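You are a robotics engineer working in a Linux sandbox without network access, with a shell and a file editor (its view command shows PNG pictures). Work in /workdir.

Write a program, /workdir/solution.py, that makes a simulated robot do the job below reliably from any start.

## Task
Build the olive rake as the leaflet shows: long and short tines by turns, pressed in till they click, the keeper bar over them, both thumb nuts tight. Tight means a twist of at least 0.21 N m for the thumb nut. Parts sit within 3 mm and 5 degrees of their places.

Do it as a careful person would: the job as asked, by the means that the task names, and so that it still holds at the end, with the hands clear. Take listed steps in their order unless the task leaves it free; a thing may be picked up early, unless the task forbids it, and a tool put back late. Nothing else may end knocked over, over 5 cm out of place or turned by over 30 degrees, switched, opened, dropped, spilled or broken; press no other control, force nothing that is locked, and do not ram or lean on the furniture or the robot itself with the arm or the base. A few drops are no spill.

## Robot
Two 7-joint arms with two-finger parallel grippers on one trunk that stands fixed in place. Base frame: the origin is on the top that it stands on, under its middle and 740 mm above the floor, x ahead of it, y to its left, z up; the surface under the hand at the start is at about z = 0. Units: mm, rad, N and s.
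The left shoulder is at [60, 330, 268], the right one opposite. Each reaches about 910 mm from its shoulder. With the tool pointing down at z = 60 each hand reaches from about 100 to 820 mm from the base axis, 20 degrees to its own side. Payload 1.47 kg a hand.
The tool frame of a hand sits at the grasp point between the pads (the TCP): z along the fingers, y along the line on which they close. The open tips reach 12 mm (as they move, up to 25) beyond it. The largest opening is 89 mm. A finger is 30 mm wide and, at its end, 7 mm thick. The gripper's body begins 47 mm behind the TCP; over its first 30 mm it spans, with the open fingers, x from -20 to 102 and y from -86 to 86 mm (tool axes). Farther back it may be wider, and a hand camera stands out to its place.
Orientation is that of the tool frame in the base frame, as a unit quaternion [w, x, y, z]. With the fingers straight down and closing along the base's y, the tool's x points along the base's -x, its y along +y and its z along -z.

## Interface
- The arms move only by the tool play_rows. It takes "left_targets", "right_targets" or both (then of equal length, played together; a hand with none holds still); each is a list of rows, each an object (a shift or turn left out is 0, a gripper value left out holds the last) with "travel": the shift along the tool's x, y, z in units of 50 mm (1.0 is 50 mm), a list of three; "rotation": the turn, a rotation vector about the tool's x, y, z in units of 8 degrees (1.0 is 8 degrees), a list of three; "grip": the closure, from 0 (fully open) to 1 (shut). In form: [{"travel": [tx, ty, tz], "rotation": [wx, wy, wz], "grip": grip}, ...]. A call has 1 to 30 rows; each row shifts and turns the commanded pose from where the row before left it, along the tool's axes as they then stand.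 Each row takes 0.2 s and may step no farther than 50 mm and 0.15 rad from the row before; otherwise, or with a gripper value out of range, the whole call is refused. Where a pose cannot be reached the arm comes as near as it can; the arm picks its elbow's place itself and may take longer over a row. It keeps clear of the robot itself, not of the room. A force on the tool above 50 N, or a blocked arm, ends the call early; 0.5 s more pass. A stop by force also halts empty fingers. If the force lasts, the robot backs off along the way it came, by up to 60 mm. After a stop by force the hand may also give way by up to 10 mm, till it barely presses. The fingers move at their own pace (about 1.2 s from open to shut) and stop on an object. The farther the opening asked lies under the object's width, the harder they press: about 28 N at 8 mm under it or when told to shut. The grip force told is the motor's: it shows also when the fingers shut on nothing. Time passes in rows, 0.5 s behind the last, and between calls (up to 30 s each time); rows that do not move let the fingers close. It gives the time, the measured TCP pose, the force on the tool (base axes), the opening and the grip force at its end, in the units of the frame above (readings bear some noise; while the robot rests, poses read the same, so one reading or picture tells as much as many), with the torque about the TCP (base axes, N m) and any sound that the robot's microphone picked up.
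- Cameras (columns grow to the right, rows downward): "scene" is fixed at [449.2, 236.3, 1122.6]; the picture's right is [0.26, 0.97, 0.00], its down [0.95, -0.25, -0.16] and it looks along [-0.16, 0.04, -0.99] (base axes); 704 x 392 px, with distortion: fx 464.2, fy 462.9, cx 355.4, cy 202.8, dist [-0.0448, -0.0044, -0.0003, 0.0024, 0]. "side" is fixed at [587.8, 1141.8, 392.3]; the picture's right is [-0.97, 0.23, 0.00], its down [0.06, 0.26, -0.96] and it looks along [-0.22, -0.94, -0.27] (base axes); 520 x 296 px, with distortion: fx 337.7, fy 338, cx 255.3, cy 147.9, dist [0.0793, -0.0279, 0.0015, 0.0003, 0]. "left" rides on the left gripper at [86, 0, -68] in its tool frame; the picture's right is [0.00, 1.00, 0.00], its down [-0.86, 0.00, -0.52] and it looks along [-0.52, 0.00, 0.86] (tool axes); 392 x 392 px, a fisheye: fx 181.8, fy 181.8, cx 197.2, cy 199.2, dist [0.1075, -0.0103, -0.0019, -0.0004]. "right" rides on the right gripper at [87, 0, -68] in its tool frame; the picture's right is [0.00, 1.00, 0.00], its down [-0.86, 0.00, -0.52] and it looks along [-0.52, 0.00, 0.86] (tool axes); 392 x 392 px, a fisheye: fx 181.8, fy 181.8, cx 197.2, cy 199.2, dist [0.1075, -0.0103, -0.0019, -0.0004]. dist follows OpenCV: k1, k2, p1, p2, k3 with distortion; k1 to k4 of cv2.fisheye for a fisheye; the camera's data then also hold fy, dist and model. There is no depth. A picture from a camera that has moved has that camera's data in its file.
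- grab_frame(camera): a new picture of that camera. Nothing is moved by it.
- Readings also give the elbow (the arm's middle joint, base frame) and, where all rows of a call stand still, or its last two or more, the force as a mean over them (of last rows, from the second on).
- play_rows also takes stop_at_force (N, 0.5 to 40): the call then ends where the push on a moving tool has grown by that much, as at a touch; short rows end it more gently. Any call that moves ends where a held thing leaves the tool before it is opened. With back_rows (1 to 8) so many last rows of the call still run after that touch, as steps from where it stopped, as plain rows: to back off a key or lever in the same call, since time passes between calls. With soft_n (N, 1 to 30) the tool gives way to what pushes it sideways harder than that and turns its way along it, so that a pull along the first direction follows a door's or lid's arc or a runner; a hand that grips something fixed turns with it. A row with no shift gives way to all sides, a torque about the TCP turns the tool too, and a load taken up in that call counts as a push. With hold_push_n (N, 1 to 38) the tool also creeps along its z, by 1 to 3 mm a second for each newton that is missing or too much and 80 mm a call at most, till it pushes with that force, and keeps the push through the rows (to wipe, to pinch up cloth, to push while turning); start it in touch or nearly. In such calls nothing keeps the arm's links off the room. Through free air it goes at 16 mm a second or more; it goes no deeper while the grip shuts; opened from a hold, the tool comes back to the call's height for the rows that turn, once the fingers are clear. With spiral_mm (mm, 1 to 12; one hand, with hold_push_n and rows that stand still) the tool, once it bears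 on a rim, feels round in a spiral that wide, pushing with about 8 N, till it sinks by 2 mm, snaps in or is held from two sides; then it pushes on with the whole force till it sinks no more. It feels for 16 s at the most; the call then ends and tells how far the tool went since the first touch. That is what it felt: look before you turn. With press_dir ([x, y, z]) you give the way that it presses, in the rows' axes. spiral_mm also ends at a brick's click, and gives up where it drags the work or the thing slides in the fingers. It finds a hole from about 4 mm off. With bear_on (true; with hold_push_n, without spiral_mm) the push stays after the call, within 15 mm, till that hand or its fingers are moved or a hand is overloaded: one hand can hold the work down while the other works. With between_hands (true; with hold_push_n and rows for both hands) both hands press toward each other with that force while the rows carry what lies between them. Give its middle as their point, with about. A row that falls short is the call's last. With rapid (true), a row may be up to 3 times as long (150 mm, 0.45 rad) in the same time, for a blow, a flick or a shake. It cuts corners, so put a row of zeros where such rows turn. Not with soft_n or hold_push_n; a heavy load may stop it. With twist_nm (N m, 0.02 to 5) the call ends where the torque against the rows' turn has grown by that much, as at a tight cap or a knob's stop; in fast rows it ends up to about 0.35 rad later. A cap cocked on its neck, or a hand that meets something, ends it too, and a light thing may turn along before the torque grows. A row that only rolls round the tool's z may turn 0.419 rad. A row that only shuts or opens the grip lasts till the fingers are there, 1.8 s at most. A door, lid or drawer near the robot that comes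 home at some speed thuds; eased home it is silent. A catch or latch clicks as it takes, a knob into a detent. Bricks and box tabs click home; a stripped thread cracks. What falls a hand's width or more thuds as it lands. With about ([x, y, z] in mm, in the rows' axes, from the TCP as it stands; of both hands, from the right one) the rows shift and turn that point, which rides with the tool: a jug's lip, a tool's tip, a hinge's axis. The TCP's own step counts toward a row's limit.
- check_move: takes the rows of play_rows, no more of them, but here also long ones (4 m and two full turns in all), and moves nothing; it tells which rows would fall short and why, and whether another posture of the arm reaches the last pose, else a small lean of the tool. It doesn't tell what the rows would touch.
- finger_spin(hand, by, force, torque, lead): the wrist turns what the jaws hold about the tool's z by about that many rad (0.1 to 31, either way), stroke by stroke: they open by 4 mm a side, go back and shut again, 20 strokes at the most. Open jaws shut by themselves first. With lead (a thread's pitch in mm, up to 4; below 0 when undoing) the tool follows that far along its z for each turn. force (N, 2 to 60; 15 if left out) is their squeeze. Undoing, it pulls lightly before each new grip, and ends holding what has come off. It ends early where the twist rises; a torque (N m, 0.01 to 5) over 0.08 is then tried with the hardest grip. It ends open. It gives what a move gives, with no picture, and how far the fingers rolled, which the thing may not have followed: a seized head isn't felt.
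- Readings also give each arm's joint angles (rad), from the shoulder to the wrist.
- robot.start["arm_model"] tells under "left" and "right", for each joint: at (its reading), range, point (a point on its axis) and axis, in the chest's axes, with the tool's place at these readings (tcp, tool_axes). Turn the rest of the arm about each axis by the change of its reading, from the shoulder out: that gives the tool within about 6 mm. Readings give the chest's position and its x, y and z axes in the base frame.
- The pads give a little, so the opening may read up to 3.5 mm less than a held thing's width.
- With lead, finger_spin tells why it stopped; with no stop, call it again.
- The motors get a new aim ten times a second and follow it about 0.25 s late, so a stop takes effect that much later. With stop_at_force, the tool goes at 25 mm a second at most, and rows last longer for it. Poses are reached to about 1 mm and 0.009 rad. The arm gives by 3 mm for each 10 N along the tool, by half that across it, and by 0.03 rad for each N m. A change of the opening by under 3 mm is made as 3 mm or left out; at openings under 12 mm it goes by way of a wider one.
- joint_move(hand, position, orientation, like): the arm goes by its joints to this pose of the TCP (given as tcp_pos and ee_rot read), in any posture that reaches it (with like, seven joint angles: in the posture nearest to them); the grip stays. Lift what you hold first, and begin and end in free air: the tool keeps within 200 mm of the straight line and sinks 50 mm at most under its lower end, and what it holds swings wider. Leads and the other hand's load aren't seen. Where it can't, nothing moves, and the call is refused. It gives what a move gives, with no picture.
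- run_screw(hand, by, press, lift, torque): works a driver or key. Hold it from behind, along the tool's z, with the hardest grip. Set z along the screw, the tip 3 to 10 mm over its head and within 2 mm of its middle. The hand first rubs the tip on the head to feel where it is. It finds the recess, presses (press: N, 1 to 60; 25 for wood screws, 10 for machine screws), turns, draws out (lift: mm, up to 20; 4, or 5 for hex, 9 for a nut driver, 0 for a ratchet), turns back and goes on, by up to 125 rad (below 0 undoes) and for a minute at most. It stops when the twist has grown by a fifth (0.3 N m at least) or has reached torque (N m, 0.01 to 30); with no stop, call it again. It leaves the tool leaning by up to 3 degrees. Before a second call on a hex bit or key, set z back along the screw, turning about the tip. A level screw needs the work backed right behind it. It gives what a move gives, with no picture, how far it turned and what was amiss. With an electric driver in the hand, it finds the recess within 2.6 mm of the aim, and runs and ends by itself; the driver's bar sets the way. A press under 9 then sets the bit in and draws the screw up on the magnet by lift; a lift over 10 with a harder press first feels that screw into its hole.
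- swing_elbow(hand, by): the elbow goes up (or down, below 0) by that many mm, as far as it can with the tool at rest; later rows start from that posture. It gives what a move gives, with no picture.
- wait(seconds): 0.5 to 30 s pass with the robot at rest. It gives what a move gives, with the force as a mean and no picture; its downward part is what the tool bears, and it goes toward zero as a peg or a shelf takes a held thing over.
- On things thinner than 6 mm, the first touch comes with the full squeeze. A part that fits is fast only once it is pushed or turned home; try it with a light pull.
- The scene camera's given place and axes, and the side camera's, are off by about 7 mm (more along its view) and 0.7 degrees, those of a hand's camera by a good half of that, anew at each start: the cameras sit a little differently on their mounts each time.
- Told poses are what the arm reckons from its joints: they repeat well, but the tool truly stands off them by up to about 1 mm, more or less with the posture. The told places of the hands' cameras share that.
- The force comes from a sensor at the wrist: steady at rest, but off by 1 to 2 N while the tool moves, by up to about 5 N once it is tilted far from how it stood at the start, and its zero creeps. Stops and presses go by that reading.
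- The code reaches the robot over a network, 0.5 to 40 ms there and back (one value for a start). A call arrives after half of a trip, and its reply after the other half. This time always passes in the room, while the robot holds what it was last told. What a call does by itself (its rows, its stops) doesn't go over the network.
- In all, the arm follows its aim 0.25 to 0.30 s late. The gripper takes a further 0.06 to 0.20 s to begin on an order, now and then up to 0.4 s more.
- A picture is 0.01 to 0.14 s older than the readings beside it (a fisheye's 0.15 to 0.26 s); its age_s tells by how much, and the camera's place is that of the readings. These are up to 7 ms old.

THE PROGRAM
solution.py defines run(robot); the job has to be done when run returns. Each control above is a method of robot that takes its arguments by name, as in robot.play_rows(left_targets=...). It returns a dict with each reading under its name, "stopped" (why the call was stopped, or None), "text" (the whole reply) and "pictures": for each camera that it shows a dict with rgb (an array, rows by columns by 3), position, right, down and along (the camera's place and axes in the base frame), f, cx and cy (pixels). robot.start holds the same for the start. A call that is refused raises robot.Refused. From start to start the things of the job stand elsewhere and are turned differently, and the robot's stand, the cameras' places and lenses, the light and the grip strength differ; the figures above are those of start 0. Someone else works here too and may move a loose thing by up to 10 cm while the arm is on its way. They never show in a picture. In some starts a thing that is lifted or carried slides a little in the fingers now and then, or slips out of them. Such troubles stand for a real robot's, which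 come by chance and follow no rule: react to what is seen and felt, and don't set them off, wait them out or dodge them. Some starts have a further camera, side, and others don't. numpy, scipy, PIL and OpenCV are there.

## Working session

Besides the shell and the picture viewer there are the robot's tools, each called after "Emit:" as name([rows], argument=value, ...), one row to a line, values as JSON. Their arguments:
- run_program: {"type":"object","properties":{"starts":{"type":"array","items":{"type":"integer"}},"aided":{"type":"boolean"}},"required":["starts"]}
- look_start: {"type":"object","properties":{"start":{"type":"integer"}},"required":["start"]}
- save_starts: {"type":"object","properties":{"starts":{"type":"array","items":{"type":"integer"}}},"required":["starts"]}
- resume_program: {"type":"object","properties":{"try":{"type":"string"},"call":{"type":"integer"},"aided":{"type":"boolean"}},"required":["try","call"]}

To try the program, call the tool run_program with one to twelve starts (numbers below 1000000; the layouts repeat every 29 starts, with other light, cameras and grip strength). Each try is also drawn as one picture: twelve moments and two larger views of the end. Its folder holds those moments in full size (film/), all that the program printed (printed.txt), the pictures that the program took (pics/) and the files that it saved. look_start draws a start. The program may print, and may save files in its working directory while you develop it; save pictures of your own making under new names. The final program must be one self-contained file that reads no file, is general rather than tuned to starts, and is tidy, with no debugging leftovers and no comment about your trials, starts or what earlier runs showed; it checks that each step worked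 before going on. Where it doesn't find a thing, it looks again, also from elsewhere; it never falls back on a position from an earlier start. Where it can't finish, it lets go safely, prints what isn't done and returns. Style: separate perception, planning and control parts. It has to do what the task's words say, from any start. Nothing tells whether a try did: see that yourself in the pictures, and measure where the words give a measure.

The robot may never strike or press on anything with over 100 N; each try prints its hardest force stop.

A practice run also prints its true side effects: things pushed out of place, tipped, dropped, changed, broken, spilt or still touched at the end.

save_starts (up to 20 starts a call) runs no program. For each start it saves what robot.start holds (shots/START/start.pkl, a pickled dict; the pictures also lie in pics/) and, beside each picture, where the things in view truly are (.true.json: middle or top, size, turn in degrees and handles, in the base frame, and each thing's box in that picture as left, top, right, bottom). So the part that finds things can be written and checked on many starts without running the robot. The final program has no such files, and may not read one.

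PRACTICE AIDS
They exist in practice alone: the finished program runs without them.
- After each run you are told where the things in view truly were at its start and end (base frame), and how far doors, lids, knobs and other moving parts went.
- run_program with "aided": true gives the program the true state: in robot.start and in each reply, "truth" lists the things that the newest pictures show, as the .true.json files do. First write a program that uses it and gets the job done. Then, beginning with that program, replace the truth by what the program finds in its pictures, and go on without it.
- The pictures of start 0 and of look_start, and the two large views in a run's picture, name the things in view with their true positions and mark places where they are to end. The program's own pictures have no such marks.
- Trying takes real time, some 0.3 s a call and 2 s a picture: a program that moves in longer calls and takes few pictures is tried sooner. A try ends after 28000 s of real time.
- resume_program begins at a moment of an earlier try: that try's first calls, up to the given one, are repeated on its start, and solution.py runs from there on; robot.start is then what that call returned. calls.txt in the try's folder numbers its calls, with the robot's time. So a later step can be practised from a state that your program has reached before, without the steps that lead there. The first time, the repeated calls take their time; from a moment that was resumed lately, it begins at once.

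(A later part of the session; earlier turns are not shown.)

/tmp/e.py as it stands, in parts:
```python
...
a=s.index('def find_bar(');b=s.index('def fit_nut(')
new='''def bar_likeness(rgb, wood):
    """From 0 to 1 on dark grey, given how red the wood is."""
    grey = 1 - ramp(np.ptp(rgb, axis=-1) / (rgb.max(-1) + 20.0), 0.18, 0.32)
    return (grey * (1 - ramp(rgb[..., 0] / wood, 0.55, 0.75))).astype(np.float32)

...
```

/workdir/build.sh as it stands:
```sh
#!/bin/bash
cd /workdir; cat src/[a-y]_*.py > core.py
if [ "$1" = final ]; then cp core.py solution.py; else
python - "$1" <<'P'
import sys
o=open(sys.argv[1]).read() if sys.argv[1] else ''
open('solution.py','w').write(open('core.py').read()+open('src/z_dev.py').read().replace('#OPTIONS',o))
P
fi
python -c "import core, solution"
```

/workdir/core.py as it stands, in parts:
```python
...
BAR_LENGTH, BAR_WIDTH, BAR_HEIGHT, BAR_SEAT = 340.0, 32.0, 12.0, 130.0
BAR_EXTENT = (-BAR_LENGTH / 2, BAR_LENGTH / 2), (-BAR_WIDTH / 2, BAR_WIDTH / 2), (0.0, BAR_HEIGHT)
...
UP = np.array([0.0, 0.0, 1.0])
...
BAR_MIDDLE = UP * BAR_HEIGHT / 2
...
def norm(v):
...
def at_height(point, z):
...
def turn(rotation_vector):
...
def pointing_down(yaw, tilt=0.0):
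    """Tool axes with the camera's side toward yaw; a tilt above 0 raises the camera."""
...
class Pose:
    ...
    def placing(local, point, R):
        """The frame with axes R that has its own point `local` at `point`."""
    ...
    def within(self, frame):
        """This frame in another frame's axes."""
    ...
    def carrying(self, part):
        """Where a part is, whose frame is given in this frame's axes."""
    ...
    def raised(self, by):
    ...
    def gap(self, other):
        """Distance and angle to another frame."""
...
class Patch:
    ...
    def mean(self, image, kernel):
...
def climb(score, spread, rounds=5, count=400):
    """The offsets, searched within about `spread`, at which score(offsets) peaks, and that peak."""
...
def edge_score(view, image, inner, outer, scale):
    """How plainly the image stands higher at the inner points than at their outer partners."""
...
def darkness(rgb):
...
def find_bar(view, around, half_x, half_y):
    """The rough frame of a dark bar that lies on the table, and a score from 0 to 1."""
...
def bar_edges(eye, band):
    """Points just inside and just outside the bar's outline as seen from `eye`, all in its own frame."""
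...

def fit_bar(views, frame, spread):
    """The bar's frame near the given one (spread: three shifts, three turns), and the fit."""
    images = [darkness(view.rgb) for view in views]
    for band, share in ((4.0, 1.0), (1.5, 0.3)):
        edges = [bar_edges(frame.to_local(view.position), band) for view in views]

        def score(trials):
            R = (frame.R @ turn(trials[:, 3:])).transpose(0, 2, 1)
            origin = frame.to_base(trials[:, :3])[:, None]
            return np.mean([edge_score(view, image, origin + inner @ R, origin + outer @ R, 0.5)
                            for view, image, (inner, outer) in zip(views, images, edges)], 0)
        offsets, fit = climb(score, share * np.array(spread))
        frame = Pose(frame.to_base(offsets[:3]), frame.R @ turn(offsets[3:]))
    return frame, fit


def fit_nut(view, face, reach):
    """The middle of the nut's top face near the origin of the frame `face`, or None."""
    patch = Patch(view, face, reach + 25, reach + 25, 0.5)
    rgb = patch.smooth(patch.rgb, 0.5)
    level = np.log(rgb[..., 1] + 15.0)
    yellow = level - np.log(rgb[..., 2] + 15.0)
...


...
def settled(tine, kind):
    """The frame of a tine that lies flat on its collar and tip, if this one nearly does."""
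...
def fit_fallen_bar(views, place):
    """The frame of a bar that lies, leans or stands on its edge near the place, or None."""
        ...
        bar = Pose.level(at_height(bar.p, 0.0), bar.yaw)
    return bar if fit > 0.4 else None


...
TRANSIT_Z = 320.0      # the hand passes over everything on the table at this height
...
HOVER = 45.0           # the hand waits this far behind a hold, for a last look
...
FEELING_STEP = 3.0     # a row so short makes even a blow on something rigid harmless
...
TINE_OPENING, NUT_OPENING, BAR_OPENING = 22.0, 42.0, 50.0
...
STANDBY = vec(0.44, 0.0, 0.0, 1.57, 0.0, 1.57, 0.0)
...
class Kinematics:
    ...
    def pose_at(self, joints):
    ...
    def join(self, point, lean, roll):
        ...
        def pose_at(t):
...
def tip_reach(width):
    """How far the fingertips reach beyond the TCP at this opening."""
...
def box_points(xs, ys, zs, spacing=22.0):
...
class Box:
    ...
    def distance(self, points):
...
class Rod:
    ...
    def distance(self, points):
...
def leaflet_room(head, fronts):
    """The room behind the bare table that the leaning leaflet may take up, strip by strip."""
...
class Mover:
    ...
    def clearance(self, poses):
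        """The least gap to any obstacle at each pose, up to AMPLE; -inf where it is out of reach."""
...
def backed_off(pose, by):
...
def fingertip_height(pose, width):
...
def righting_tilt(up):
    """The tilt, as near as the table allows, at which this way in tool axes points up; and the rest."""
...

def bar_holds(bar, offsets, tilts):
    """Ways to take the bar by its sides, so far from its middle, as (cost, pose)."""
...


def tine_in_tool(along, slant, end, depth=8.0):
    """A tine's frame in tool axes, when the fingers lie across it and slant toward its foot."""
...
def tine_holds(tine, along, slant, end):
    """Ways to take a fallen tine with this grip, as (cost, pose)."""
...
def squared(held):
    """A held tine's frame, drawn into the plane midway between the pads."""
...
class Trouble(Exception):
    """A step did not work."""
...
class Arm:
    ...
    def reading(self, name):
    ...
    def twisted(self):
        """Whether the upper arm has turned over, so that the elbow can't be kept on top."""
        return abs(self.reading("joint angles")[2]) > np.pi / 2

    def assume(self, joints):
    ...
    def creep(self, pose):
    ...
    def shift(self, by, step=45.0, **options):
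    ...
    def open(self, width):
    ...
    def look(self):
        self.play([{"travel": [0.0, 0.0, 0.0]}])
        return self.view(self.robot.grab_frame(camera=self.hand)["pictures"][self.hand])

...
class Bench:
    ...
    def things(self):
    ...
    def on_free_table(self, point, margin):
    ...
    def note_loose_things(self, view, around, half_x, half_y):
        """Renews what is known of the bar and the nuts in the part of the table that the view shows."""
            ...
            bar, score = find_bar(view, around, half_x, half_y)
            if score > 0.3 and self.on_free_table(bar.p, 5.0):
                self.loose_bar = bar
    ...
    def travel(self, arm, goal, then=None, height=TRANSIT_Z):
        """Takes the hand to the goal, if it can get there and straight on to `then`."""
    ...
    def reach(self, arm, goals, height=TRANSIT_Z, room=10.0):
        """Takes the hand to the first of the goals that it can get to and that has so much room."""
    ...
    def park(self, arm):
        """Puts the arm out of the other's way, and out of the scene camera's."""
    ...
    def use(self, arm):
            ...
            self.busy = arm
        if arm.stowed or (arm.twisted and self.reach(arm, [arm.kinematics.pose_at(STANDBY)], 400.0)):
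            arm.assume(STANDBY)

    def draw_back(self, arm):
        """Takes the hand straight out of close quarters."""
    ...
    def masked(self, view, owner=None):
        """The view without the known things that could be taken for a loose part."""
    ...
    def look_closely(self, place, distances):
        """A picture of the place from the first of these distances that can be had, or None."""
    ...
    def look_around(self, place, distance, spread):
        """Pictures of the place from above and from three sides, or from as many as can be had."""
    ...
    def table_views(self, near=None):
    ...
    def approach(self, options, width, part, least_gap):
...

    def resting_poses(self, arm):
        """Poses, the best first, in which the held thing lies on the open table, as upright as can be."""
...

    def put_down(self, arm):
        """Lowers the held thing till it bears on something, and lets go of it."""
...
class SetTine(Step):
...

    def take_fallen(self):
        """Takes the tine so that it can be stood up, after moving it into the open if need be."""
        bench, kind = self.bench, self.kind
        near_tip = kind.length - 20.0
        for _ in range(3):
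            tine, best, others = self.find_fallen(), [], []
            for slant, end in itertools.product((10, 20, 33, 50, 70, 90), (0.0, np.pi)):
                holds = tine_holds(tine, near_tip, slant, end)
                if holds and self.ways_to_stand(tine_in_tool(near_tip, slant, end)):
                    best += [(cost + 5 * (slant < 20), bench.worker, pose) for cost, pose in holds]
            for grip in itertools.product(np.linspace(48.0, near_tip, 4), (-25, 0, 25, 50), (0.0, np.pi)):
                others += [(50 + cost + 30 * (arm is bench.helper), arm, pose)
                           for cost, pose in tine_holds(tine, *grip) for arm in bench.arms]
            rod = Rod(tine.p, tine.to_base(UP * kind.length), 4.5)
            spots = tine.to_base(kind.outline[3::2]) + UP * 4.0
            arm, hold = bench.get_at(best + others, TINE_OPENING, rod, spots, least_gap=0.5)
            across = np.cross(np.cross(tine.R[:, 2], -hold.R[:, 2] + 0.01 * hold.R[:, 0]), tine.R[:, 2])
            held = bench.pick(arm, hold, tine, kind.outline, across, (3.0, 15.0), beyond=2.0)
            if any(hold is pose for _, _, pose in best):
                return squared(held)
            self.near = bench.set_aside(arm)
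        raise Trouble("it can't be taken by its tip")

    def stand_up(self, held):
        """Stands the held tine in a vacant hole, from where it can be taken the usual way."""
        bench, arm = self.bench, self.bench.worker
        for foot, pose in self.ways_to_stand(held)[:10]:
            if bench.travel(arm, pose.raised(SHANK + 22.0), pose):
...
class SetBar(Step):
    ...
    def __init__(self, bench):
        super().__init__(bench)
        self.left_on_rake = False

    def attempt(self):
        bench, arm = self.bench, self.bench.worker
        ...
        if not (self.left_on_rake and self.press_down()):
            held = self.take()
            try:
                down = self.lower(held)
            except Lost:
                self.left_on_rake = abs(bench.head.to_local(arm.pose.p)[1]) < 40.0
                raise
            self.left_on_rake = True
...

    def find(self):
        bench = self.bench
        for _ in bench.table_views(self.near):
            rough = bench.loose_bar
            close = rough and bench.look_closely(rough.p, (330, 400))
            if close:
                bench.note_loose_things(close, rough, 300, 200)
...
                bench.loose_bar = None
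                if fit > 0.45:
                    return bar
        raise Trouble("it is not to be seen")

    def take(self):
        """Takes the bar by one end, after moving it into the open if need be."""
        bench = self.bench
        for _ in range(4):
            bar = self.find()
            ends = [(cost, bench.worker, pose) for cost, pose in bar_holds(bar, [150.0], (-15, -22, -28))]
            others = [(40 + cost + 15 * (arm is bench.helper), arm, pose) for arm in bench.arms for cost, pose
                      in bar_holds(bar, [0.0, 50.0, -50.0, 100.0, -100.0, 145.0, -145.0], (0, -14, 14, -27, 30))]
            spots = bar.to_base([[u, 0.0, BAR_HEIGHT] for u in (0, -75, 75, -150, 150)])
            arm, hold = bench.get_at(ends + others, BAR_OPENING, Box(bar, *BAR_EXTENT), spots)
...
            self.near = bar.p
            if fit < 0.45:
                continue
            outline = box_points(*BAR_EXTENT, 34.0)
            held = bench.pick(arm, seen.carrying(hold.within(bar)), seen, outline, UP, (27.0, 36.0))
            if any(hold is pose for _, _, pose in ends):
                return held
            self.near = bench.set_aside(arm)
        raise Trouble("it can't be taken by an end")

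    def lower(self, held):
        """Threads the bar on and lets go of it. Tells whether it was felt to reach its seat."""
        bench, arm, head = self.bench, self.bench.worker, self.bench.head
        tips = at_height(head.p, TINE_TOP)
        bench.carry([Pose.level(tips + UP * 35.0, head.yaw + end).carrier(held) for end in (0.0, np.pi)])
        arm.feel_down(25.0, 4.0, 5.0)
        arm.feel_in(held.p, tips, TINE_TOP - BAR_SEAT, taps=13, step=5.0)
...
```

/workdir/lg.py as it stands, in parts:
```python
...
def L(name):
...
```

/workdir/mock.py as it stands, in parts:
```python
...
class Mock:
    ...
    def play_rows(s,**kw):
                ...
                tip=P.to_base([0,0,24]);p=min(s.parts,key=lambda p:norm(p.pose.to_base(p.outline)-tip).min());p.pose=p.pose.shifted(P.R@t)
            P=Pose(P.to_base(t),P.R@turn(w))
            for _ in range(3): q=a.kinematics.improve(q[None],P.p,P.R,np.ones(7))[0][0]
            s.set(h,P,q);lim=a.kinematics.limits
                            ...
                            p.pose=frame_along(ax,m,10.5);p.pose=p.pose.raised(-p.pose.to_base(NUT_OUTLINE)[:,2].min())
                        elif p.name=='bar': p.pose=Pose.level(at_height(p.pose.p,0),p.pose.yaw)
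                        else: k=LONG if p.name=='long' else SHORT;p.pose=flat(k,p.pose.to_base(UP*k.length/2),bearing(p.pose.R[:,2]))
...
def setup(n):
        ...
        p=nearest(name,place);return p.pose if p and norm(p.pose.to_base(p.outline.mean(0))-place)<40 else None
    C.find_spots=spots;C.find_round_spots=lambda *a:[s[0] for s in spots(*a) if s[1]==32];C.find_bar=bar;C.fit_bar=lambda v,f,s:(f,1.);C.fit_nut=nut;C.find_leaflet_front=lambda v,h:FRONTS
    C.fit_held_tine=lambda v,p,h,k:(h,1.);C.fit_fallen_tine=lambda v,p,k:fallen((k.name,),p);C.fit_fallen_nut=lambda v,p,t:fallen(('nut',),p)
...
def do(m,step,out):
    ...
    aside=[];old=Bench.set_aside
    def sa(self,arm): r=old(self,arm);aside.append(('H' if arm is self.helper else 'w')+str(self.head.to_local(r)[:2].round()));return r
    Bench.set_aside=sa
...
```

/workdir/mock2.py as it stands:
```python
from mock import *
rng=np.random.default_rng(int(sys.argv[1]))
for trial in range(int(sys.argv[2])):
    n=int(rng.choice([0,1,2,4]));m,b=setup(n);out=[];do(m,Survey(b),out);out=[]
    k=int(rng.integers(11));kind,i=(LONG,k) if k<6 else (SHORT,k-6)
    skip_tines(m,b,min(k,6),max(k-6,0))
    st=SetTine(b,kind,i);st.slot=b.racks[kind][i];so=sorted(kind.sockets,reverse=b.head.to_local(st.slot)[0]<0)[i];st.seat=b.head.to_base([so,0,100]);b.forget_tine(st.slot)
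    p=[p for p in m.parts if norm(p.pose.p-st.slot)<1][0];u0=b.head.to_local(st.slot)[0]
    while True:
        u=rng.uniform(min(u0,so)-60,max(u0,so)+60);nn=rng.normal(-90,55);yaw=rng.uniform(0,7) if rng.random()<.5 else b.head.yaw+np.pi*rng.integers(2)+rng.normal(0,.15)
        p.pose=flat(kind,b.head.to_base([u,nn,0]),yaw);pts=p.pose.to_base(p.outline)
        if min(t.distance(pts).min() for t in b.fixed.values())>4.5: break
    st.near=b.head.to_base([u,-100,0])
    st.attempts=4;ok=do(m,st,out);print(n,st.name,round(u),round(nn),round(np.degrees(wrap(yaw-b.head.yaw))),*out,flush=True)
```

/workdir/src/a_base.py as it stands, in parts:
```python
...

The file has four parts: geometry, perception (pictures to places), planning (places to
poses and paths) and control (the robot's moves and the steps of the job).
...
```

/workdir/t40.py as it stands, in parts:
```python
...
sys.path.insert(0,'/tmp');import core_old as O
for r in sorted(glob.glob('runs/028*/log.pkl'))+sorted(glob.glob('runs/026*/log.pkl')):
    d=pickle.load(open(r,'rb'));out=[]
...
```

```bash
cd /workdir && cat > t41.py <<'E'
from lg import *
import sys,glob
for r in sorted(glob.glob('runs/028*/log.pkl'))+sorted(glob.glob('runs/026*/log.pkl'))+glob.glob('runs/029*6/log.pkl'):
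    d=pickle.load(open(r,'rb'));out=[]
    for n in [n for n in d['notes'] if n[1]=='fit_bar'][:9 if '029' in r else 4]:
        i=max(k for k in range(n[0]) if d['log'][k]['call']=='grab_frame');j=job_at(d,i+1);h,p=list(d['log'][i]['pictures'].items())[0]
        v=j.arms[C.HANDS.index(h)].view(p);b=C.Pose(*n[2][:2]);im=C.darkness(v.rgb)
        I,O=C.bar_edges(b.to_local(v.position),3.5)
        sc=[C.edge_score(v,im,b.to_base(I[k])[None],b.to_base(O[k])[None],.5)[0] for k in(slice(None),slice(0,19),slice(28,47),slice(19,28),slice(47,56))]
        out.append(f'{n[2][2]:.2f}: '+' '.join('%d'%(100*x) for x in sc))
    print(r[5:16],' | '.join(out))
E
python t41.py; cat > t42.py <<'E'
from lg import *
import time,itertools
d=L('029_start6');H=C.Pose.level(*d['head'])
def view(c):
    j=job_at(d,c);h,p=list(d['log'][c-1]['pictures'].items())[0];a=j.arms[C.HANDS.index(h)]
    j.fixed.update(C.leaflet_room(H,d['fronts']));return j.masked(a.view(p),a)
for cs in [(725,740,756,760),(747,760,769,785),(721,725,747,778),(725,760),(740,751,764,769)]:
    t=time.process_time();vs=[view(c) for c in cs]
    F=[];old=C.fit_bar
    def w(*a): r=old(*a);F.append(round(r[1],2));return r
    C.fit_bar=w;b=C.fit_fallen_bar(vs,H.to_base([-100,-110,0]));C.fit_bar=old
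    print(cs,F,b and (H.to_local(b.to_base(C.BAR_MIDDLE)).round(1),(b.R.T@H.R).round(2).tolist()),round(time.process_time()-t,1))
E
python t42.py
```

```text
028_start17 0.56: 82 83 81 87 40 | 0.60: 78 89 84 97 25 | 0.55: 80 81 78 83 0 | 0.59: 77 89 82 97 25
028_start19 0.59: 84 85 83 89 82 | 0.64: 80 88 86 97 33
028_start20 0.59: 81 84 76 88 0 | 0.61: 78 88 80 96 36
028_start22 0.58: 79 80 73 84 86 | 0.21: 27 35 20 73 -5 | 0.63: 67 85 82 55 10 | 0.65: 76 84 88 14 97
028_start23 0.57: 83 86 80 89 72 | 0.49: 66 78 60 94 26
028_start24 0.60: 83 81 84 0 83 | 0.54: 71 73 82 26 91
028_start25 0.57: 81 78 86 79 82 | 0.60: 76 79 86 31 96
028_start26 0.51: 75 75 71 76 83 | 0.60: 75 86 80 91 29
026_start11 0.61: 84 81 84 25 88 | 0.63: 79 83 89 35 95
026_start12 0.57: 78 77 79 89 52 | 0.46: 59 67 66 91 -4
026_start13 0.56: 78 80 75 71 83 | 0.58: 72 79 83 17 91
026_start14 0.66: 88 86 88 86 92 | 0.67: 82 88 90 94 41 | 0.51: 71 71 75 28 82 | 0.64: 80 84 84 44 97
026_start15 
026_start16 0.60: 83 82 85 86 78 | 0.64: 80 89 84 36 93 | 0.62: 84 84 85 78 86 | 0.63: 78 86 84 95 33
026_start18 
026_start9/ 0.55: 80 86 74 85 74 | 0.56: 74 89 73 92 27
029_start6/ 0.54: 76 71 77 75 84 | 0.55: 77 71 78 82 78 | 0.77: 86 89 79 92 0 | 0.34: 37 11 79 0 40 | 0.32: 35 8 69 17 39 | 0.36: 41 38 65 38 -3 | 0.42: 50 79 43 54 -3 | 0.32: 33 5 74 5 32 | 0.36: 52 42 85 -4 58
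(725, 740, 756, 760) [0.31, 0.27, 0.46, 0.56, 0.56] (array([ -81.1, -112.3,   91.3]), [[0.04, 0.89, 0.46], [0.04, -0.46, 0.89], [1.0, -0.02, -0.05]]) 0.8
(747, 760, 769, 785) [0.29, 0.29, 0.41, 0.6, 0.61] (array([ -80.4, -112.3,   93.1]), [[0.04, 0.88, 0.46], [-0.0, -0.46, 0.89], [1.0, -0.03, -0.02]]) 0.8
(721, 725, 747, 778) [0.41, 0.23, 0.41, 0.55, 0.55] (array([ -80.7, -113.2,   92.6]), [[0.04, 0.88, 0.47], [0.04, -0.47, 0.88], [1.0, -0.02, -0.05]]) 0.8
(725, 760) [0.4, 0.27, 0.29, 0.59, 0.61] (array([ -82.5, -115.8,   84.5]), [[0.04, 0.89, 0.46], [0.02, -0.46, 0.89], [1.0, -0.03, -0.03]]) 0.4
(740, 751, 764, 769) [0.27, 0.3, 0.29, 0.48, 0.48] (array([ -81. , -112.8,   91.2]), [[0.04, 0.89, 0.46], [0.04, -0.46, 0.89], [1.0, -0.01, -0.05]]) 0.8
```

```bash
cd /workdir && cat > /tmp/e.py <<'E'
from ed import *
s=open('/workdir/src/c_find.py').read()
a=s.index('def fit_bar(');b=s.index('def fit_nut(')
new='''def fit_bar(views, frame, spread):
    """The bar's frame near the given one (spread: three shifts, three turns), and the fit."""
    images = [darkness(view.rgb) for view in views]

    def scorer(frame, band):
        edges = [bar_edges(frame.to_local(view.position), band) for view in views]

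        def score(trials):
            R = (frame.R @ turn(trials[:, 3:])).transpose(0, 2, 1)
            origin = frame.to_base(trials[:, :3])[:, None]
            return np.mean([edge_score(view, image, origin + inner @ R, origin + outer @ R, 0.5)
                            for view, image, (inner, outer) in zip(views, images, edges)], 0)
        return score

    for band, share in ((4.0, 1.0), (1.5, 0.3)):
        offsets, _ = climb(scorer(frame, band), share * np.array(spread))
        frame = Pose(frame.to_base(offsets[:3]), frame.R @ turn(offsets[3:]))
    return frame, scorer(frame, 3.5)(np.zeros((1, 6)))[0]


'''
open('/workdir/src/c_find.py','w').write(s[:a]+new+s[b:])
sub('d_tine.py','return bar if fit > 0.4 else None','return bar if fit > 0.5 else None')

s=open('/workdir/src/e_plan.py').read()
a=s.index('def bar_holds(');b=s.index('def tine_in_tool(')
new='''def bar_underside(bar):
    """The way from the bar's middle to its lowest side."""
    axis = 1 + np.argmax(abs(bar.R[2, 1:]))
    return -np.sign(bar.R[2, axis]) * bar.R[:, axis] * np.ptp(BAR_EXTENT[axis]) / 2


def bar_holds(bar, offsets, tilts):
    """Ways to take the bar by its sides, so far from its middle, as (cost, pose)."""
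    holds, below = [], bar_underside(bar)
    for along, offset, tilt in itertools.product((bar.R[:, 0], -bar.R[:, 0]), offsets, tilts):
        closing = np.cross(below, along) / norm(below)
        level = np.cross(UP, closing) / norm(closing[:2])
        R = np.column_stack([level, closing, np.cross(level, closing)]) @ turn([0.0, np.radians(tilt), 0.0])
        pose = Pose.placing(UP * tip_reach(BAR_WIDTH), bar.to_base(BAR_MIDDLE) + below + offset * along, R)
        cost = 0.5 * abs(tilt - tilts[0]) + 0.1 * abs(offset - offsets[0])
        holds.append((cost, pose.raised(max(0.0, 1.5 - fingertip_height(pose, BAR_WIDTH)))))
    return holds


'''
open('/workdir/src/e_plan.py','w').write(s[:a]+new+s[b:])

s=open('/workdir/src/m_bar.py').read()
a=s.index('    def find(self):');b=s.index('    def lower(self')
new='''    def find(self):
        """The bar's frame. One that may have fallen is looked at from several sides."""
        bench = self.bench
        for _ in bench.table_views(self.near):
            rough = bench.loose_bar
            close = rough and bench.look_closely(rough.p, (330, 400))
            if not close:
                continue
            bench.note_loose_things(close, rough, 300, 200)
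            bar, fit = fit_bar([close], find_bar(close, rough, 40, 40)[0], [15, 8, 0, 0, 0, 0.05])
            if self.may_have_fallen or fit < 0.7:
                views = bench.look_around(rough.p + UP * 30.0, 360.0, 0.55)
                bar = fit_fallen_bar(views + [close], rough.p) or (fit > 0.6 and bar)
            bench.loose_bar = None
            if bar:
                return bar
        raise Trouble("it is not to be seen")

    def end_holds(self, bar):
        return bar_holds(bar, [150.0], (-15, -22, -28))

    def take(self):
        """Takes the bar by one end, after laying it flat in the open if need be."""
        bench, outline = self.bench, box_points(*BAR_EXTENT, 34.0)
        for _ in range(5):
            bar = self.find()
            self.near, below = at_height(bar.p, 0.0), bar_underside(bar)
            flat = bar.R[2, 2] > 0.9999
            if below[2] < -0.49 * BAR_WIDTH and self.tip_over(bar):
                continue
            ends = [(cost, bench.worker, pose) for cost, pose in self.end_holds(bar) if flat]
            others = [(40 + cost + 15 * (arm is bench.helper), arm, pose) for arm in bench.arms for cost, pose
                      in bar_holds(bar, [0.0, 50.0, -50.0, 100.0, -100.0, 145.0, -145.0], (0, -14, 14, -27, 30))]
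            spots = bar.to_base(BAR_MIDDLE + np.outer((0, -75, 75, -150, 150), (1, 0, 0))) - below
            arm, hold = bench.get_at(ends + others, BAR_OPENING, Box(bar, *BAR_EXTENT), spots)
            seen, fit = fit_bar([arm.look()], bar, [12, 8, 0, 0, 0, 0.04]) if flat else (bar, 1.0)
            if fit < 0.48:
                continue
            held = bench.pick(arm, seen.carrying(hold.within(bar)), seen, outline, -below, (8.0, 36.0))
            if any(hold is pose for _, _, pose in ends):
                return held
            bench.draw_back(arm)
            self.near = bench.set_aside(arm, lambda rest: self.end_holds(rest.carrying(held)))
        raise Trouble("it can't be taken by an end")

    def tip_over(self, bar):
        """Pushes over a bar that stands on its edge, with an open finger. Tells whether there was room."""
        bench = self.bench
        options = [(cost + 15 * (arm is bench.helper), arm, pose.raised(19.0)) for arm in bench.arms
                   for cost, pose in bar_holds(bar, [0.0, 75.0, -75.0], (0, -14, 14))]
        room = bar.to_base(box_points(BAR_EXTENT[0], (0, 0), (-40, 52)))
        if min(thing.distance(room).min() for thing in bench.things().values()) < 2.0:
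            return False
        found = bench.approach(options, BAR_OPENING, Box(bar, *BAR_EXTENT), 15.0)
        if found:
            arm, hold = found
            arm.creep(hold)
            arm.shift(hold.R[:, 1] * 38.0, FEELING_STEP, stop_at_force=12.0)
            arm.creep(arm.aim.raised(HOVER))
        return bool(found)

'''
open('/workdir/src/m_bar.py','w').write(s[:a]+new+s[b:])
sub('m_bar.py','''        self.left_on_rake = False

    def attempt(self):''','''        self.left_on_rake = self.may_have_fallen = False

    def attempt(self):''')
sub('m_bar.py','''            held = self.take()
            try:
''','''            try:
                held = self.take()
            finally:
                self.may_have_fallen = True
            try:
''')

sub('j_bench.py','''            if score > 0.3 and self.on_free_table(bar.p, 5.0):''','''            if score > 0.3 and any(self.on_free_table(bar.to_base([u, 0, 0]), 5.0) for u in (0, -90, 90)):''')
s=open('/workdir/src/j_bench.py').read()
a=s.index('    def resting_poses(');b=s.index('    def put_down(')
new='''    def resting_poses(self, arm, places, yaws, share=1.0):
        """Poses in which the held thing lies clear at one of the places, set upright by this share."""
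        middle, tilt = arm.load.mean(0), share * righting_tilt(arm.load_up)[0]
        for first in range(0, len(places), 12):
            rests = [Pose.placing(middle, place, pointing_down(self.head.yaw + yaw, tilt))
                     for place in places[first:first + 12] for yaw in np.radians(yaws)]
            rests = [rest.raised(-rest.to_base(arm.load)[:, 2].min()) for rest in rests]
            gaps = self.mover(arm).clearance([rest.raised(15.0) for rest in rests])
            yield from itertools.compress(rests, gaps > 20.0)

    def ways_to_rest(self, arm, next_holds):
        """Lists of resting poses, the best list first."""
        here = at_height(arm.pose.to_base(arm.load.mean(0)), 0.0)
        places, square, askew = self.open_places(here), (0, 180), (-90, 90, -45, 45, -135, 135)
        mover = self.mover(self.worker, BAR_OPENING, loaded=False)

        def handy(rest):
            poses = [backed_off(pose, by) for _, pose in next_holds(rest) for by in (0.0, HOVER)]
            return poses and mover.clearance(poses).reshape(-1, 2).min(1).max() > 12.0

        if next_holds:
            nearest = self.resting_poses(arm, places[np.argsort(norm(places - here))], square + askew)
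            yield list(itertools.islice(filter(handy, itertools.islice(nearest, 200)), 10))
        for chosen, share, yaws in itertools.product((places[:12], places[12:]), (1, 0.75, 0), (square, askew)):
            yield list(itertools.islice(self.resting_poses(arm, chosen, yaws, share), 4))

    def set_aside(self, arm, next_holds=None):
        """Puts the held thing down on the open table, by a low way if there is one, and gives the place.

        next_holds(rest) tells by which holds the worker would like to take it from there.
        """
        for rests in itertools.islice(filter(None, self.ways_to_rest(arm, next_holds)), 4):
            for height, rest in itertools.product((90.0, TRANSIT_Z), rests):
                if self.travel(arm, rest.raised(HOVER), rest.raised(2.0), height):
                    self.put_aside.append(at_height(rest.to_base(arm.load.mean(0)), 0.0))
                    self.put_down(arm)
                    return self.put_aside[-1]
        raise Trouble("there is no room to put it down")

'''
open('/workdir/src/j_bench.py','w').write(s[:a]+new+s[b:])
sub('j_bench.py','''        if arm.stowed or (arm.twisted and self.reach(arm, [arm.kinematics.pose_at(STANDBY)], 400.0)):
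            arm.assume(STANDBY)
''','''        if not arm.stowed and arm.twisted and not self.reach(arm, [arm.kinematics.pose_at(STANDBY)], 400.0):
            arm.shift(UP * (400.0 - arm.aim.p[2]), 15.0, stop_at_force=12.0)
            arm.aim = arm.pose
        if arm.stowed or (arm.twisted and arm.pose.p[2] > TRANSIT_Z - 10.0):
            arm.assume(STANDBY)
''')
sub('h_arm.py','''        """Whether the upper arm has turned over, so that the elbow can't be kept on top."""
        return abs(self.reading("joint angles")[2]) > np.pi / 2
''','''        """Whether the upper arm or the wrist has turned over from the posture that the plans reckon with."""
        joints = self.reading("joint angles")
        return abs(joints[2]) > np.pi / 2 or (joints[5] < 0.0 and abs(joints[4]) > np.pi / 2)
''')

s=open('/workdir/src/l_tines.py').read()
a=s.index('    def take_fallen(');b=s.index('    def stand_up(')
new='''    def take_fallen(self):
        """Takes the tine so that it can be stood up, after moving it into the open if need be."""
        bench, kind = self.bench, self.kind
        near_tip = kind.length - 20.0
        grips = [(near_tip, slant, end) for slant in (10, 20, 33, 50, 70, 90) for end in (0.0, np.pi)
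                 if self.ways_to_stand(tine_in_tool(near_tip, slant, end))]

        def tip_holds(tine):
            return [(cost + 5 * (grip[1] < 20), pose) for grip in grips for cost, pose in tine_holds(tine, *grip)]

        for _ in range(3):
            tine, others = self.find_fallen(), []
            best = [(cost, bench.worker, pose) for cost, pose in tip_holds(tine)]
            for grip in itertools.product(np.linspace(48.0, near_tip, 4), (-25, 0, 25, 50), (0.0, np.pi)):
                others += [(50 + cost + 30 * (arm is bench.helper), arm, pose)
                           for cost, pose in tine_holds(tine, *grip) for arm in bench.arms]
            rod = Rod(tine.p, tine.to_base(UP * kind.length), 4.5)
            spots = tine.to_base(kind.outline[3::2]) + UP * 4.0
            arm, hold = bench.get_at(best + others, TINE_OPENING, rod, spots, least_gap=0.5)
            across = np.cross(np.cross(tine.R[:, 2], -hold.R[:, 2] + 0.01 * hold.R[:, 0]), tine.R[:, 2])
            held = bench.pick(arm, hold, tine, kind.outline, across, (3.0, 15.0), beyond=2.0)
            if any(hold is pose for _, _, pose in best):
                return squared(held)
            self.near = bench.set_aside(arm, lambda rest: tip_holds(settled(rest.carrying(held), kind)))
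        raise Trouble("it can't be taken by its tip")

'''
open('/workdir/src/l_tines.py','w').write(s[:a]+new+s[b:])
E
python /tmp/e.py; ./build.sh final; python t42.py; python - <<'E'
from core import *
import sys;sys.path.insert(0,'/tmp');import core_old as O
b=Pose.level([100,50,0],.7)
for (c,p),(c2,q) in zip(bar_holds(b,[150.],(-15,-28)),O.bar_holds(b,[150.],(-15,-28))): print(c,c2,p.gap(q))
E
sed -i 's/def sa(self,arm): r=old(self,arm)/def sa(self,arm,*a): r=old(self,arm,*a)/' mock.py
```

```text
(725, 740, 756, 760) [np.float64(0.45), np.float64(0.36), np.float64(0.71), np.float64(0.74), np.float64(0.74)] (array([ -81.1, -112.3,   91.3]), [[0.04, 0.89, 0.46], [0.04, -0.46, 0.89], [1.0, -0.02, -0.05]]) 0.9
(747, 760, 769, 785) [np.float64(0.46), np.float64(0.4), np.float64(0.75), np.float64(0.78), np.float64(0.78)] (array([ -80.4, -112.3,   93.1]), [[0.04, 0.88, 0.46], [-0.0, -0.46, 0.89], [1.0, -0.03, -0.02]]) 0.8
(721, 725, 747, 778) [np.float64(0.69), np.float64(0.35), np.float64(0.65), np.float64(0.72), np.float64(0.72)] (array([ -80.7, -113.2,   92.6]), [[0.04, 0.88, 0.47], [0.04, -0.47, 0.88], [1.0, -0.02, -0.05]]) 0.8
(725, 760) [np.float64(0.58), np.float64(0.32), np.float64(0.36), np.float64(0.73), np.float64(0.75)] (array([ -82.5, -115.8,   84.5]), [[0.04, 0.89, 0.46], [0.02, -0.46, 0.89], [1.0, -0.03, -0.03]]) 0.4
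(740, 751, 764, 769) [np.float64(0.45), np.float64(0.48), np.float64(0.43), np.float64(0.67), np.float64(0.67)] (array([ -81. , -112.8,   91.2]), [[0.04, 0.89, 0.46], [0.04, -0.46, 0.89], [1.0, -0.01, -0.05]]) 0.8
0.0 0.0 (np.float64(0.0), np.float64(0.0))
6.5 6.5 (np.float64(0.0), np.float64(0.0))
0.0 0.0 (np.float64(1.4210854715202004e-14), np.float64(1.6719336292230066e-16))
6.5 6.5 (np.float64(1.4210854715202004e-14), np.float64(1.520718482090362e-16))
```

```bash
cd /workdir && sed -i 's/pose.raised(19.0)/pose.raised(22.0)/' src/m_bar.py && ./build.sh final && python - <<'E'
s=open('mock.py').read()
s=s.replace("""            P=Pose(P.to_base(t),P.R@turn(w))
""","""            if 'tip_over' in stack[:4] and 'shift' in stack:
                p=[p for p in s.parts if p.name=='bar'][0];p.pose=Pose.level(at_height(p.pose.p,0),p.pose.yaw)
            P=Pose(P.to_base(t),P.R@turn(w))
""")
s=s.replace("""                        elif p.name=='bar': p.pose""","""                        elif p.name=='bar' and abs(p.pose.R[2,2])<.7: p.pose=Pose(at_height(p.pose.p,16),turn(UP*p.pose.yaw)@turn([np.pi/2,0,0]))
                        elif p.name=='bar': p.pose""")
s=s.replace("C.fit_bar=lambda v,f,s:(f,1.);","C.fit_bar=lambda v,f,s:(f,1.);C.fit_fallen_bar=lambda v,p:nearest(('bar',),p).pose;")
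open('mock.py','w').write(s)
open('mock7.py','w').write('''from mock import *
rng=np.random.default_rng(int(sys.argv[1]))
for trial in range(int(sys.argv[2])):
    n=int(rng.integers(29));m,b=setup(n);out=[];do(m,Survey(b),out);out=[];skip_tines(m,b)
    p=[p for p in m.parts if p.name=='bar'][0]
    while True:
        slope=rng.choice([0,.05,.1,.4,.5,.6]);yaw=rng.uniform(0,7);roll=rng.choice([0,np.pi/2]);u,nn=rng.uniform(-300,200),rng.uniform(-220,-30)
        P=Pose(b.head.to_base([u,nn,0]),b.head.R@turn(UP*yaw)@turn([0,-slope,0])@turn([roll,0,0]));P=P.raised(-P.to_base(p.outline)[:,2].min());pts=P.to_base(p.outline)
        g=min(t.distance(pts).min() for t in b.fixed.values())
        if g>0 and (slope==0 or min(t.distance(pts[pts[:,2]>.6*pts[:,2].max()]-UP*8).min() for t in b.fixed.values())<0) and all(norm(pts[:,None]-q.pose.to_base(q.outline)).min()>8 for q in m.parts if q.name=='nut'): p.pose=P;break
    st=SetBar(b);st.attempts=3;st.may_have_fallen=True;st.near=at_height(P.p,0);do(m,st,out)
    print(n,round(u),round(nn),'yaw',round(np.degrees(yaw)),'slope',slope,'edge' if roll else '',*out,flush=True)
''')
E
export OMP_NUM_THREADS=1; (timeout 400 python mock7.py 1 24 > /tmp/m1.txt 2>&1 & timeout 400 python mock2.py 13 30 > /tmp/m2.txt 2>&1; wait); cat /tmp/m1.txt /tmp/m2.txt | cut -c1-170
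```

```text
13 -95 -116 yaw 170 slope 0.0  74
24 -162 -189 yaw 217 slope 0.0 edge 150
9 -163 -219 yaw 352 slope 0.0  89
13 -85 -90 yaw 14 slope 0.0 edge 258/s7['w[-140. -145.]']['WRIST q6 0.4 q5 0.4 over {4}']
5 142 -160 yaw 166 slope 0.0  66
13 -260 -168 yaw 27 slope 0.0  179['w[-140. -145.]']
24 -220 -136 yaw 371 slope 0.0  82
19 -163 -166 yaw 187 slope 0.0 edge 135
0 181 -170 yaw 158 slope 0.0 edge 298['w[ 100. -185.]', 'w[  20. -185.]']
8 -265 -206 yaw 70 slope 0.5  220['w[ -60. -225.]']
16 -41 -196 yaw 36 slope 0.0  100
24 -108 -124 yaw 349 slope 0.0  82
11 -191 -153 yaw 135 slope 0.1  146['w[-220. -105.]']
19 -281 -201 yaw 201 slope 0.0 edge 141
17 131 -146 yaw 185 slope 0.0 edge 227/cpu18['w[ -60. -105.]', 'w[-100. -145.]']
19 193 -48 yaw 91 slope 0.0  169/cpu23['w[ -20. -185.]']
13 181 -117 yaw 8 slope 0.0  66
25 -149 -77 yaw 6 slope 0.0 edge 213['w[-140. -145.]']
23 -128 -174 yaw 145 slope 0.0  84
24 -222 -136 yaw 374 slope 0.0 edge 141
0 -40 -148 yaw 55 slope 0.4  165['w[ -20. -105.]']
11 -66 -189 yaw 337 slope 0.0  91
13 -152 -156 yaw 11 slope 0.0  78
4 81 -132 yaw 351 slope 0.0  73
4 short tine 4 398 -66 -174 92/s14['WRIST q6 0.2 q5 2.0 over {7}']
0 long tine 4 -83 -78 -7 115
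0 short tine 3 255 -170 17 210['w[ 140. -105.]']
2 short tine 2 223 -119 -174 111/s30
2 short tine 4 140 -77 174 166['w[ 100. -105.]']
2 short tine 2 89 -92 -155 173['w[ 100. -145.]']
2 long tine 1 -208 -108 174 196['w[-140. -105.]']
1 short tine 2 55 -142 176 129['WRIST q6 0.4 q5 2.6 over set()']
0 short tine 3 112 -130 1 119
0 long tine 6 -84 -90 166 183['w[ -20. -105.]']['WRIST q6 0.3 q5 2.4 over set()']
2 long tine 2 -17 -118 -9 101
1 short tine 3 170 1 77 FAILED 199/cpu26['it lay in a corner', 'it lay in a corner', 'it lay in a corner', 'it lay in a corner']
1 long tine 6 -390 -102 7 128
1 short tine 3 218 -99 59 104/s8
4 short tine 1 171 -105 171 96/s5
4 short tine 1 92 -83 10 110/s36
4 short tine 5 207 -151 -9 116['WRIST q6 0.5 q5 2.6 over set()']
1 short tine 5 232 52 -122 192/cpu9['w[  60. -105.]']['WRIST q6 0.3 q5 2.6 over set()']
1 long tine 1 -95 -66 -1 201['w[ -60. -105.]']
1 long tine 2 -185 -85 159 143
1 long tine 5 -68 -76 161 204['w[-100. -105.]']['WRIST q6 0.1 q5 2.6 over set()']
4 long tine 6 -316 -76 0 102
0 short tine 3 169 -161 -175 127
2 short tine 5 396 -71 161 183/cpu8['w[ 340. -105.]']
4 short tine 2 -52 -164 -58 178['w[ 140. -265.]']
2 long tine 6 -50 -91 178 111
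0 long tine 5 -135 -86 167 125['WRIST q6 0.4 q5 2.5 over set()']
1 long tine 4 -358 -68 172 108
4 long tine 5 -91 -201 150 189['w[ 140. -185.]']
4 long tine 5 -265 -80 -4 146/s19
```

```bash
cd /workdir && cat > x_bar.py <<'E'
_lower, _survey = SetBar.lower, Survey.attempt
_rng = np.random.default_rng(5)
SetBar.attempts = 14
def _drop(self, held):
    bench, arm = self.bench, self.bench.worker
    self.drops = getattr(self, 'drops', 0) + 1
    if self.drops > 4: return _lower(self, held)
    rng = np.random.default_rng(int(abs(arm.pose.p[0]) * 10))
    goals = []
    for _ in range(60):
        if self.drops % 2: u, n, z, yaw = rng.uniform(-150, 150), rng.uniform(-140, -40), 290, rng.uniform(-1.3, 1.3)
        else: u, n, z, yaw = rng.uniform(-250, 200), rng.uniform(-100, -45), rng.uniform(70, 250), rng.uniform(-.35, .35)
        goals += [Pose.level(bench.head.to_base([u, n, z]), bench.head.yaw + yaw + e).carrier(held) for e in (0, np.pi)]
    bench.reach(arm, goals)
    arm.open(60.0)
    raise Trouble("(dropped)")
SetBar.lower = _drop
def _flip(self):
    _survey(self)
    bench = self.bench; arm = bench.worker
    if arm.hand == 'left' and abs(bench.head.p[0] - 382) < 15:
        bench.park(arm)
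        try: arm.assume(vec(-0.26, 0.6, -0.42, 0.96, -2.4, -1.57, 1.48))
        except Exception as e: print('flip', e)
        print('flipped', arm.reading('joint angles'), arm.pose.p)
Survey.attempt = _flip
E
./build.sh x_bar.py; cp -r src keep/src_030
```

```text
(no output)
```

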